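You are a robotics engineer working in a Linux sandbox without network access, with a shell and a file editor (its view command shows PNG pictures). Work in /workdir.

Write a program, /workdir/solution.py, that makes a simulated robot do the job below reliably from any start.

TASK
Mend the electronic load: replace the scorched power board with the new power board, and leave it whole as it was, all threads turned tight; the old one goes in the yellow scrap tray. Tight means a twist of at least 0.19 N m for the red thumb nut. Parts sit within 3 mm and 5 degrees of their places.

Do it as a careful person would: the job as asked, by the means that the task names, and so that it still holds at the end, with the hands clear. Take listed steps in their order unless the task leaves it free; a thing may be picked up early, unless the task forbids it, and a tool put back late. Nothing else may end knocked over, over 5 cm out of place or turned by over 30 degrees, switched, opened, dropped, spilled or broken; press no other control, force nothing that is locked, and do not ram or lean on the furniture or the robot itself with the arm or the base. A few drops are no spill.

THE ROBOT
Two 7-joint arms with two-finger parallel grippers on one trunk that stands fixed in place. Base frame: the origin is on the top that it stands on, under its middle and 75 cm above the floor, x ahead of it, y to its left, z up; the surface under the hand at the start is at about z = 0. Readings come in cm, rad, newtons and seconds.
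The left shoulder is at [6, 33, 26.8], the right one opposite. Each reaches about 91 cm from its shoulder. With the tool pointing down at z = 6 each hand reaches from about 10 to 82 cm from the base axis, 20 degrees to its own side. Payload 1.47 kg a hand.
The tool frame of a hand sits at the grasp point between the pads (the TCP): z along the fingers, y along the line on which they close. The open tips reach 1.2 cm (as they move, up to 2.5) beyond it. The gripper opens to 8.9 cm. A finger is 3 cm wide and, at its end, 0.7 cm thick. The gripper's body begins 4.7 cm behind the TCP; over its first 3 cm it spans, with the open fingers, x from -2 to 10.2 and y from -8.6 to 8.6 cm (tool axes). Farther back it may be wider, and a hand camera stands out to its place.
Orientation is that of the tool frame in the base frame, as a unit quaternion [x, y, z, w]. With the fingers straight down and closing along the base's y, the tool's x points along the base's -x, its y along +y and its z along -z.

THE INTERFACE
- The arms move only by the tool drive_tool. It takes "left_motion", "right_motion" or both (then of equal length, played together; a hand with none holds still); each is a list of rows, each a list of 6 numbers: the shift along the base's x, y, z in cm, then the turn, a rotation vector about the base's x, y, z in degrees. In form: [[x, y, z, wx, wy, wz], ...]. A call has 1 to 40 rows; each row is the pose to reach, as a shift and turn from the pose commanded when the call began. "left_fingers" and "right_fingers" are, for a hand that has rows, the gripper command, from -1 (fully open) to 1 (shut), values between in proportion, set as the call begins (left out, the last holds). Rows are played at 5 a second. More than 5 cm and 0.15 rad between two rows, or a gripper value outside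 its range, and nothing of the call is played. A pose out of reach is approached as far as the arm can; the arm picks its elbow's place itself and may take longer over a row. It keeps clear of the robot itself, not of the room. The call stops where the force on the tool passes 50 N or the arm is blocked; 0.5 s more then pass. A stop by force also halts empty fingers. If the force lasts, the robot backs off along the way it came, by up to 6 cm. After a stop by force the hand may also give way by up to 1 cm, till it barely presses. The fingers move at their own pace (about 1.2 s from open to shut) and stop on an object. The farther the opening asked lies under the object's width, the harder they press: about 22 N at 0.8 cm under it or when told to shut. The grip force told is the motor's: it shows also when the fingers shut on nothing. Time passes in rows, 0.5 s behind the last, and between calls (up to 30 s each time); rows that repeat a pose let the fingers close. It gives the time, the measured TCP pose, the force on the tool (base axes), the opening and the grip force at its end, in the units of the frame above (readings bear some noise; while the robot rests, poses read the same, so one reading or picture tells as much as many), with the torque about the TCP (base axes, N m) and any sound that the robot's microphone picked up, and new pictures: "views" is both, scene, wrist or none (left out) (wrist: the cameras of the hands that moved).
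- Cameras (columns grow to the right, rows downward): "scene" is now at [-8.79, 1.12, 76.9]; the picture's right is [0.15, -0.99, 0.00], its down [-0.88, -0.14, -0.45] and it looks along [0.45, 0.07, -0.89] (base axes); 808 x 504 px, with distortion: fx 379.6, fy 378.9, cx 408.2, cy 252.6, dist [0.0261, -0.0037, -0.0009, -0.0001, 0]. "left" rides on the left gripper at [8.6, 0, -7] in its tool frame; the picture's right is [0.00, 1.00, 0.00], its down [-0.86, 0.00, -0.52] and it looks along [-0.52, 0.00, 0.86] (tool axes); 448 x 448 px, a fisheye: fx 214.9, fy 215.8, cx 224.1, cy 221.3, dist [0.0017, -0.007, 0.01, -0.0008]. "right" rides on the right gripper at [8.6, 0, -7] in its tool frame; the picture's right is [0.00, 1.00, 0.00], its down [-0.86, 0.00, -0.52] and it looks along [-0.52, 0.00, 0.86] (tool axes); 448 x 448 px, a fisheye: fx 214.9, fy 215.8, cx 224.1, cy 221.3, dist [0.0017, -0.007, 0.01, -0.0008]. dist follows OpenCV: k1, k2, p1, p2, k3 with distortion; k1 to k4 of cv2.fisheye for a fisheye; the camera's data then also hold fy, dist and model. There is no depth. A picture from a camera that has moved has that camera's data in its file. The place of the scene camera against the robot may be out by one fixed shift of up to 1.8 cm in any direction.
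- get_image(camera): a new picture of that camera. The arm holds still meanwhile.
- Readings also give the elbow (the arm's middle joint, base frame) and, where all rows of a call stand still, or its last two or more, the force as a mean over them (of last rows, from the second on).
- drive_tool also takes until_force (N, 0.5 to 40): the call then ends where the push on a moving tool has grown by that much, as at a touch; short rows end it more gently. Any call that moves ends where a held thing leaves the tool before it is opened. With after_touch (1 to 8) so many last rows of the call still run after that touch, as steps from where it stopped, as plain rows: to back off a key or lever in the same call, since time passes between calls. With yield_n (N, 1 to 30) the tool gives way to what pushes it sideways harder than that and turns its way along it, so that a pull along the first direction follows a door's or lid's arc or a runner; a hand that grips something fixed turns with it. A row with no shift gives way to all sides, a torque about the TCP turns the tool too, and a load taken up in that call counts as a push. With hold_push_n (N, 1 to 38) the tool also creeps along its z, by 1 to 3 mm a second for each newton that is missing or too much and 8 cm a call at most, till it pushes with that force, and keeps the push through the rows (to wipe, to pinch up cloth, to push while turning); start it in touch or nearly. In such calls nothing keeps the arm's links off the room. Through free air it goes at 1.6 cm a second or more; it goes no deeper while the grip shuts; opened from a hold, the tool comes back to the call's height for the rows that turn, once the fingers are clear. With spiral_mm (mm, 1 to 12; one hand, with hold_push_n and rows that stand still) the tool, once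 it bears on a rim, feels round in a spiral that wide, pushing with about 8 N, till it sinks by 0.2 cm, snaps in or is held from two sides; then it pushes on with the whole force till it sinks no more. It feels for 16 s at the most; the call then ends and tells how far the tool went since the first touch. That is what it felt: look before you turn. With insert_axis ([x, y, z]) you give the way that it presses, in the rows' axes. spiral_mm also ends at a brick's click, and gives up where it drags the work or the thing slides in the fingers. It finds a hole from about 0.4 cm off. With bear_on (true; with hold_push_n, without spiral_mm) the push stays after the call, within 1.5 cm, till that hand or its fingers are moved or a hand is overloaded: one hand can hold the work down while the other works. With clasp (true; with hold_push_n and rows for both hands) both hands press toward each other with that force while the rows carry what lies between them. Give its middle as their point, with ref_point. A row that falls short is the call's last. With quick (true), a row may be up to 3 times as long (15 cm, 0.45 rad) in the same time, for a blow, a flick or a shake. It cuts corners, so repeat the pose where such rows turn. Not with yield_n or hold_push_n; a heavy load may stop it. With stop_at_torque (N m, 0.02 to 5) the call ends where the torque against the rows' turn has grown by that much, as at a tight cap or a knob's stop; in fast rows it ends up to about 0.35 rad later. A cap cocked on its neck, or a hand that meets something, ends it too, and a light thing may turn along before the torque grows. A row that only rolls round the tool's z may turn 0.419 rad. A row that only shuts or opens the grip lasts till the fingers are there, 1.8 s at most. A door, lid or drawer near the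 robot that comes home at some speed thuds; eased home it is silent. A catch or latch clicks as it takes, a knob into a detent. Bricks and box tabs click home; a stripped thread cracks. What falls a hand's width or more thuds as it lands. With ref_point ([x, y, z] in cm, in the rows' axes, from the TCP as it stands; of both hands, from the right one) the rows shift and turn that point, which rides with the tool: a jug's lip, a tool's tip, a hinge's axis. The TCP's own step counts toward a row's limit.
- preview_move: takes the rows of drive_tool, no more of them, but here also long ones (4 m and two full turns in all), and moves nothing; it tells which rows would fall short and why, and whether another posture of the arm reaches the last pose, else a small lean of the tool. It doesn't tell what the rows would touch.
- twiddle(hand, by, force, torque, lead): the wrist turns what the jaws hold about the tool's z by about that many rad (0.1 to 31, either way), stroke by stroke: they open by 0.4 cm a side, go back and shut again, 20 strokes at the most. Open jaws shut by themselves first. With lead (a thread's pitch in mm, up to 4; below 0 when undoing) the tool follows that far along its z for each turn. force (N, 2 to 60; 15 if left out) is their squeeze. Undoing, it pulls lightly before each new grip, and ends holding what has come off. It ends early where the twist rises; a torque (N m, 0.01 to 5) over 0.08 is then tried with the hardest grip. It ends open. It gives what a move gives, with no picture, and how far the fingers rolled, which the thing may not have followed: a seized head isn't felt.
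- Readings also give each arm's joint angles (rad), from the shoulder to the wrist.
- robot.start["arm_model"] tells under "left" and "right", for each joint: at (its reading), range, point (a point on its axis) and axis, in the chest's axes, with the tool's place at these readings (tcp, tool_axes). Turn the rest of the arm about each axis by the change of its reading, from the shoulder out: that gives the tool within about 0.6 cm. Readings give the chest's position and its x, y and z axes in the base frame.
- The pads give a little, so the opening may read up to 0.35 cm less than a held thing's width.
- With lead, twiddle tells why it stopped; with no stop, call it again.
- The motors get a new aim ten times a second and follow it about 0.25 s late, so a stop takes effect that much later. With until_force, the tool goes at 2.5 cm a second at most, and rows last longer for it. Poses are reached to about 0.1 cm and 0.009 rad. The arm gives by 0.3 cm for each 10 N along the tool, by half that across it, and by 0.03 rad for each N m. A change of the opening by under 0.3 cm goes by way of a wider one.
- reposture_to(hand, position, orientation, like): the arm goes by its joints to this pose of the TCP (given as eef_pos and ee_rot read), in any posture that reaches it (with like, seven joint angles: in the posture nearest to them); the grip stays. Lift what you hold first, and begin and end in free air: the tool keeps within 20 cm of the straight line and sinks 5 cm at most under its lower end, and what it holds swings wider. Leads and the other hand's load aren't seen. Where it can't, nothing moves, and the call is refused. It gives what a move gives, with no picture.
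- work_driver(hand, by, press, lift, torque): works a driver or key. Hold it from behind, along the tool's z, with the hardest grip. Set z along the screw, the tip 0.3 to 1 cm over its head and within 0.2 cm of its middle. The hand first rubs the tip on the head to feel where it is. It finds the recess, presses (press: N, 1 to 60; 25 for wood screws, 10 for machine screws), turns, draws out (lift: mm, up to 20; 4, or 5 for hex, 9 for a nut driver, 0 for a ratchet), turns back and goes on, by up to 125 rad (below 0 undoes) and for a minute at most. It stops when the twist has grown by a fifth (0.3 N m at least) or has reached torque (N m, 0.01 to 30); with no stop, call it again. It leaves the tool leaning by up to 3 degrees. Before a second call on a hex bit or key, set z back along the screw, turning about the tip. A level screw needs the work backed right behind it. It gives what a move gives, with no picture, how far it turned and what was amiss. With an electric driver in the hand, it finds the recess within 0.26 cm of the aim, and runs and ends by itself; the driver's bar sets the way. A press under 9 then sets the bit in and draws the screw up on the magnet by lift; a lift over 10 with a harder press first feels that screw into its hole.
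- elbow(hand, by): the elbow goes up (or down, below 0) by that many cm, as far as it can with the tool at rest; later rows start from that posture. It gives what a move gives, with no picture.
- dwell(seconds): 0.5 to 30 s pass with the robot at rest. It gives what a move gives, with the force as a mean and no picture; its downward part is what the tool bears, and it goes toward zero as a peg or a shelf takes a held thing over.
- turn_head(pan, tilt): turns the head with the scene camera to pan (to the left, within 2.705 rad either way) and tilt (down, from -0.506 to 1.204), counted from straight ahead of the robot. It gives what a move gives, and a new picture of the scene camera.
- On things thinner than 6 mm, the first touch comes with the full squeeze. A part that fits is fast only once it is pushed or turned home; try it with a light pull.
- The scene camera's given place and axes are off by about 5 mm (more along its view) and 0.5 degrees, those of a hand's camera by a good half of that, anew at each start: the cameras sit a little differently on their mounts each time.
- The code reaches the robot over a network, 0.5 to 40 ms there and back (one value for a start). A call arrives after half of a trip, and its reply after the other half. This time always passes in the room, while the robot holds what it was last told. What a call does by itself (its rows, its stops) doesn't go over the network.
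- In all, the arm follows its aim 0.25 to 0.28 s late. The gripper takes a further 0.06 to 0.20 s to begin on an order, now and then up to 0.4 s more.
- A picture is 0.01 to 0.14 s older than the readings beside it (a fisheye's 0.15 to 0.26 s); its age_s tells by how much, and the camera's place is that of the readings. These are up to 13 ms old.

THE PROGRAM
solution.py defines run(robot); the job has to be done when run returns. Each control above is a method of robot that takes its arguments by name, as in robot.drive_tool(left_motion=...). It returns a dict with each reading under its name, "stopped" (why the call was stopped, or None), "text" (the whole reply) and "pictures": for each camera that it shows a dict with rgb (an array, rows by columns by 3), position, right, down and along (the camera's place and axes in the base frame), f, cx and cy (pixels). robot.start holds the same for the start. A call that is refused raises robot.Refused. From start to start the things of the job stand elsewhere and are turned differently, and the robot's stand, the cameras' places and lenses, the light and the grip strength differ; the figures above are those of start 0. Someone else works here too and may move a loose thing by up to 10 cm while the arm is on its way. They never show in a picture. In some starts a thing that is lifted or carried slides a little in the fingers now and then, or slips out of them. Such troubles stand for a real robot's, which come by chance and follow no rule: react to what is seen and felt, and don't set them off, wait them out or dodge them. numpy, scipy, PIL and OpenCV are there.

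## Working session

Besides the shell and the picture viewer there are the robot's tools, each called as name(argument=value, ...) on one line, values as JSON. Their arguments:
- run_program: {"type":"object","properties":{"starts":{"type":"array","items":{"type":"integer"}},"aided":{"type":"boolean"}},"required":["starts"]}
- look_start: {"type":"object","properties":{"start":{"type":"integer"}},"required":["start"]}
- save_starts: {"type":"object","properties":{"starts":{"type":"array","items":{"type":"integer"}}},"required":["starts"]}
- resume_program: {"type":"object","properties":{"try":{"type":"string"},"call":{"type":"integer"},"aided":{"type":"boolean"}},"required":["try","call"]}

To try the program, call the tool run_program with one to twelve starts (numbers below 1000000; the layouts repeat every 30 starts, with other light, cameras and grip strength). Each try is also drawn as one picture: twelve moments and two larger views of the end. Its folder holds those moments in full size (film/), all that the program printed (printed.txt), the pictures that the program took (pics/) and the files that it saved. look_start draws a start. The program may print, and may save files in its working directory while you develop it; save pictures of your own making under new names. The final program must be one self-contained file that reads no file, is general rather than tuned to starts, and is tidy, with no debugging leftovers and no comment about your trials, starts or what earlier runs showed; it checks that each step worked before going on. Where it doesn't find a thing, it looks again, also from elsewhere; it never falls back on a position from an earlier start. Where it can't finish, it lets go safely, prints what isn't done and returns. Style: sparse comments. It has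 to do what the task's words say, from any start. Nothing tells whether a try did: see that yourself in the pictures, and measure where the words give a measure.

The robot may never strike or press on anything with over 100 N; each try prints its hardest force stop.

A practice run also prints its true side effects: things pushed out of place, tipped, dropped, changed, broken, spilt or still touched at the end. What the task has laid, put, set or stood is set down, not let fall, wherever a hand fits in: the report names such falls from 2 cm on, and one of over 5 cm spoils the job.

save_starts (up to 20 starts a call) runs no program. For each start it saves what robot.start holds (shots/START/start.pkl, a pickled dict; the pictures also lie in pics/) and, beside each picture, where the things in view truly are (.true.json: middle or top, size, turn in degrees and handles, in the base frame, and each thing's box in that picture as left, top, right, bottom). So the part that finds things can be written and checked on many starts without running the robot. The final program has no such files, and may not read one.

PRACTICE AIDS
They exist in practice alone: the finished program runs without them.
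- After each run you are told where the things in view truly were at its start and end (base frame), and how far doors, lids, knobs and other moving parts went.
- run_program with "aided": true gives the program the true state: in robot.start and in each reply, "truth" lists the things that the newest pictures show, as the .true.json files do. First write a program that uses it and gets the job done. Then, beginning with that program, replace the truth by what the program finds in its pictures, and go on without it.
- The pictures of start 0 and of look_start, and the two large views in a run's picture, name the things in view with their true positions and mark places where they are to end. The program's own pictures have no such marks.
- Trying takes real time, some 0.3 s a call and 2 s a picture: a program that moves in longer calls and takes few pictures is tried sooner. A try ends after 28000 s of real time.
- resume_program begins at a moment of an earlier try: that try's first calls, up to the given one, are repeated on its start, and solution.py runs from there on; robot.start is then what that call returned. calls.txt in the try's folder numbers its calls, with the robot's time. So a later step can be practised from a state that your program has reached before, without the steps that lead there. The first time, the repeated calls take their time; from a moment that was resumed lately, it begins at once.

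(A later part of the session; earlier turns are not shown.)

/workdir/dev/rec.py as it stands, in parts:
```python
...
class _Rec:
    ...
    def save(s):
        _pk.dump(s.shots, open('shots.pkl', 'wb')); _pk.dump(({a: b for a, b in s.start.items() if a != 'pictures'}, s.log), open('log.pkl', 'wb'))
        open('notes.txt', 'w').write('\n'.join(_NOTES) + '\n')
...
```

```bash
cd /workdir; md5sum solution.py /tmp/solution_037.py runs/037_start467/solution.py; grep -n "note(\|JOB\|#dev\|open(\|pickle\|truth" solution.py; ls runs/037_start422/film; cat runs/037_start*/printed.txt | sort | uniq -c; python3 - <<'EOF'
import glob
from PIL import Image, ImageDraw
rs = sorted(glob.glob('/workdir/runs/037_start*'))
W = Image.new('RGB', (448 * 4, 448 * 3))
for i, r in enumerate(rs):
    m = Image.open(sorted(glob.glob(r + '/pics/*_right.png'))[-1]).convert('RGB').crop((100, 110, 348, 358)).resize((448, 448))
    ImageDraw.Draw(m).text((6, 6), r[-3:], fill='yellow'); W.paste(m, (448 * (i % 4), 448 * (i // 4)))
W.save('/tmp/ends.png')
EOF
```

```text
5c5045cd61b16b6b4308cccaaaa99298  solution.py
5c5045cd61b16b6b4308cccaaaa99298  /tmp/solution_037.py
5c5045cd61b16b6b4308cccaaaa99298  runs/037_start467/solution.py
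00_0s.png
01_31s.png
02_69s.png
03_93s.png
04_131s.png
05_190s.png
06_267s.png
07_369s.png
08_510s.png
09_602s.png
10_706s.png
11_821s.png
     12 The load is mended.
      2 fan: it slipped out of the fingers
      1 heat sink: it slipped out of the fingers
      1 left spacer: it slipped out of the fingers
      2 new board: the new board needs another grip
      1 scorched board: it slipped out of the fingers
```

View /tmp/ends.png

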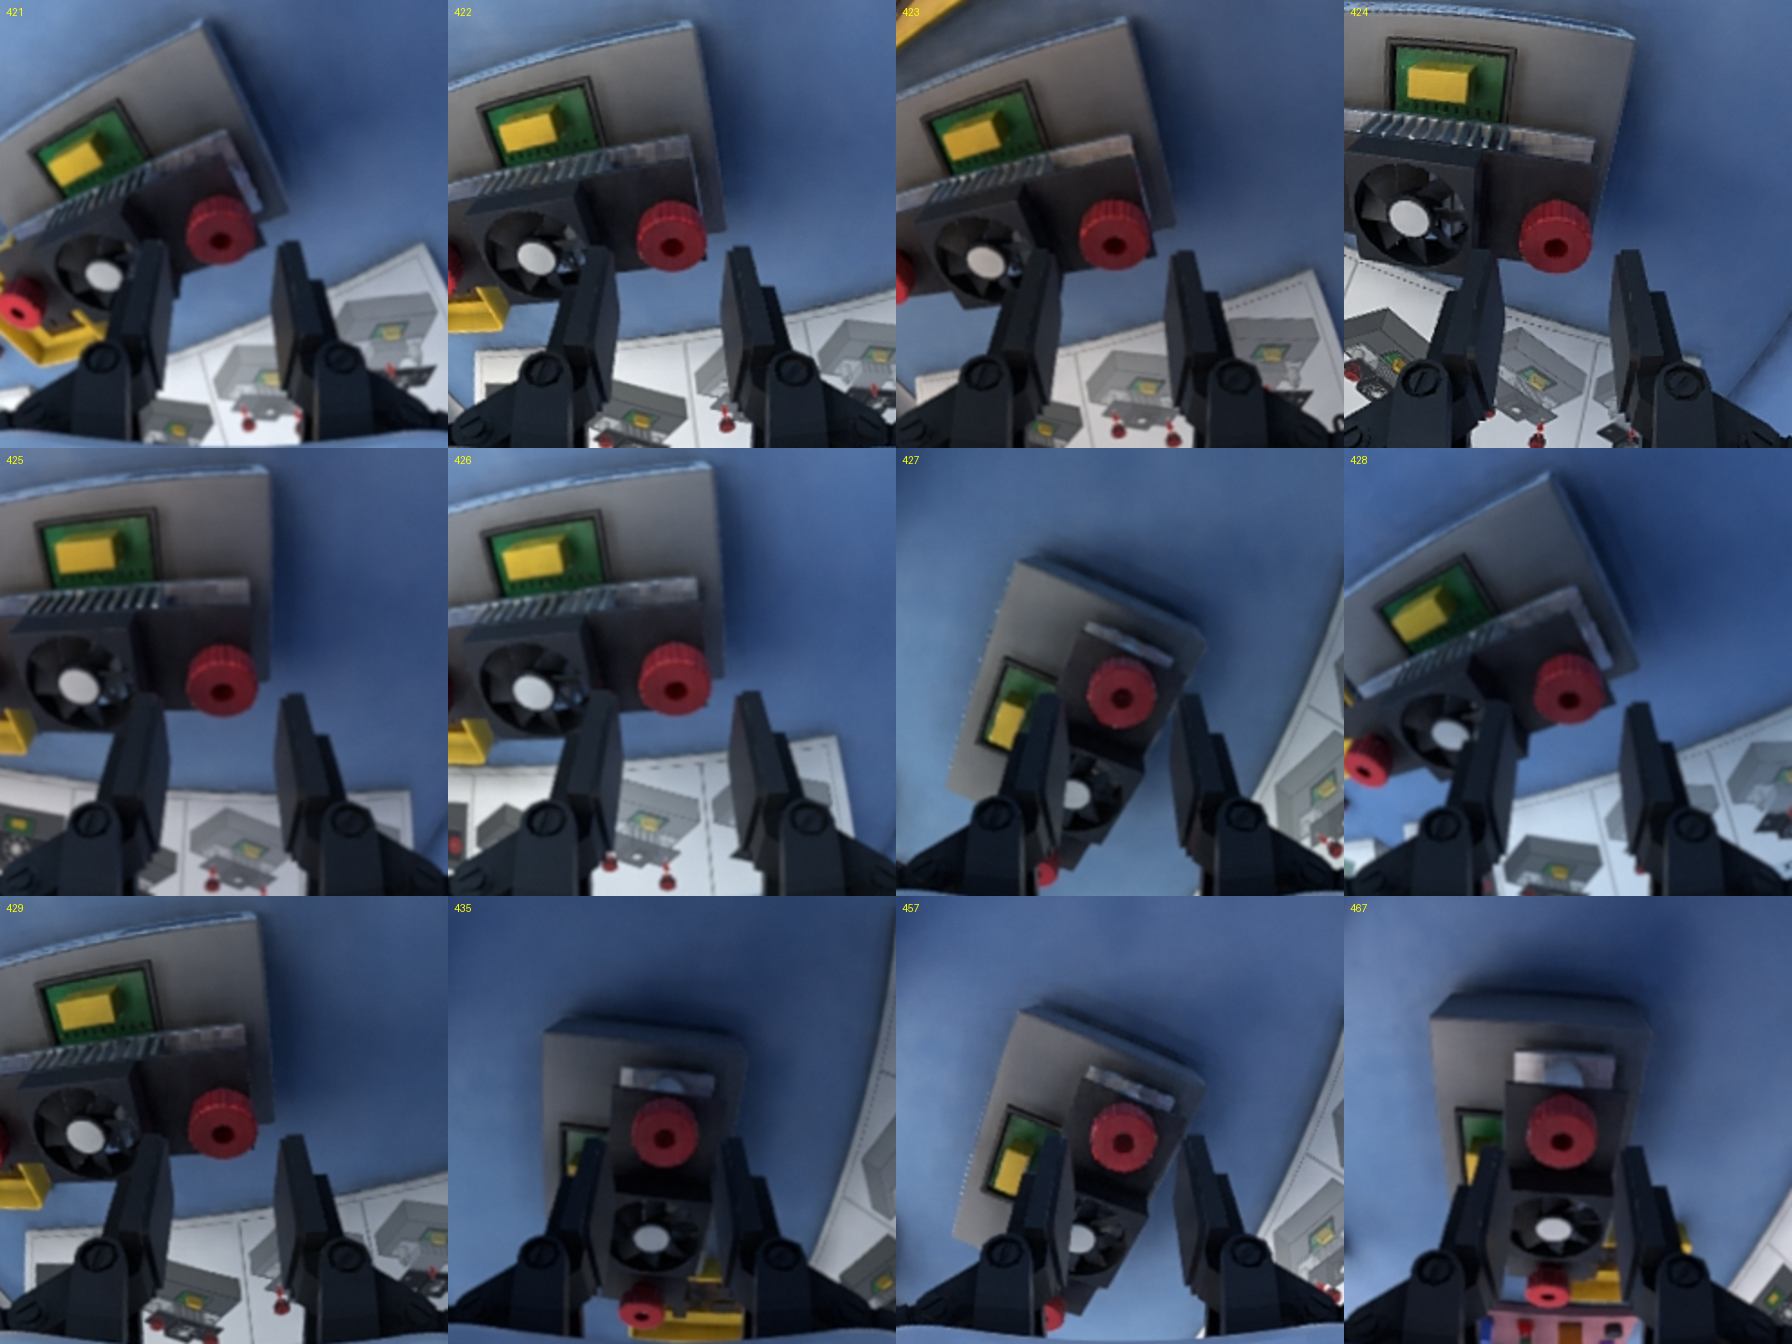

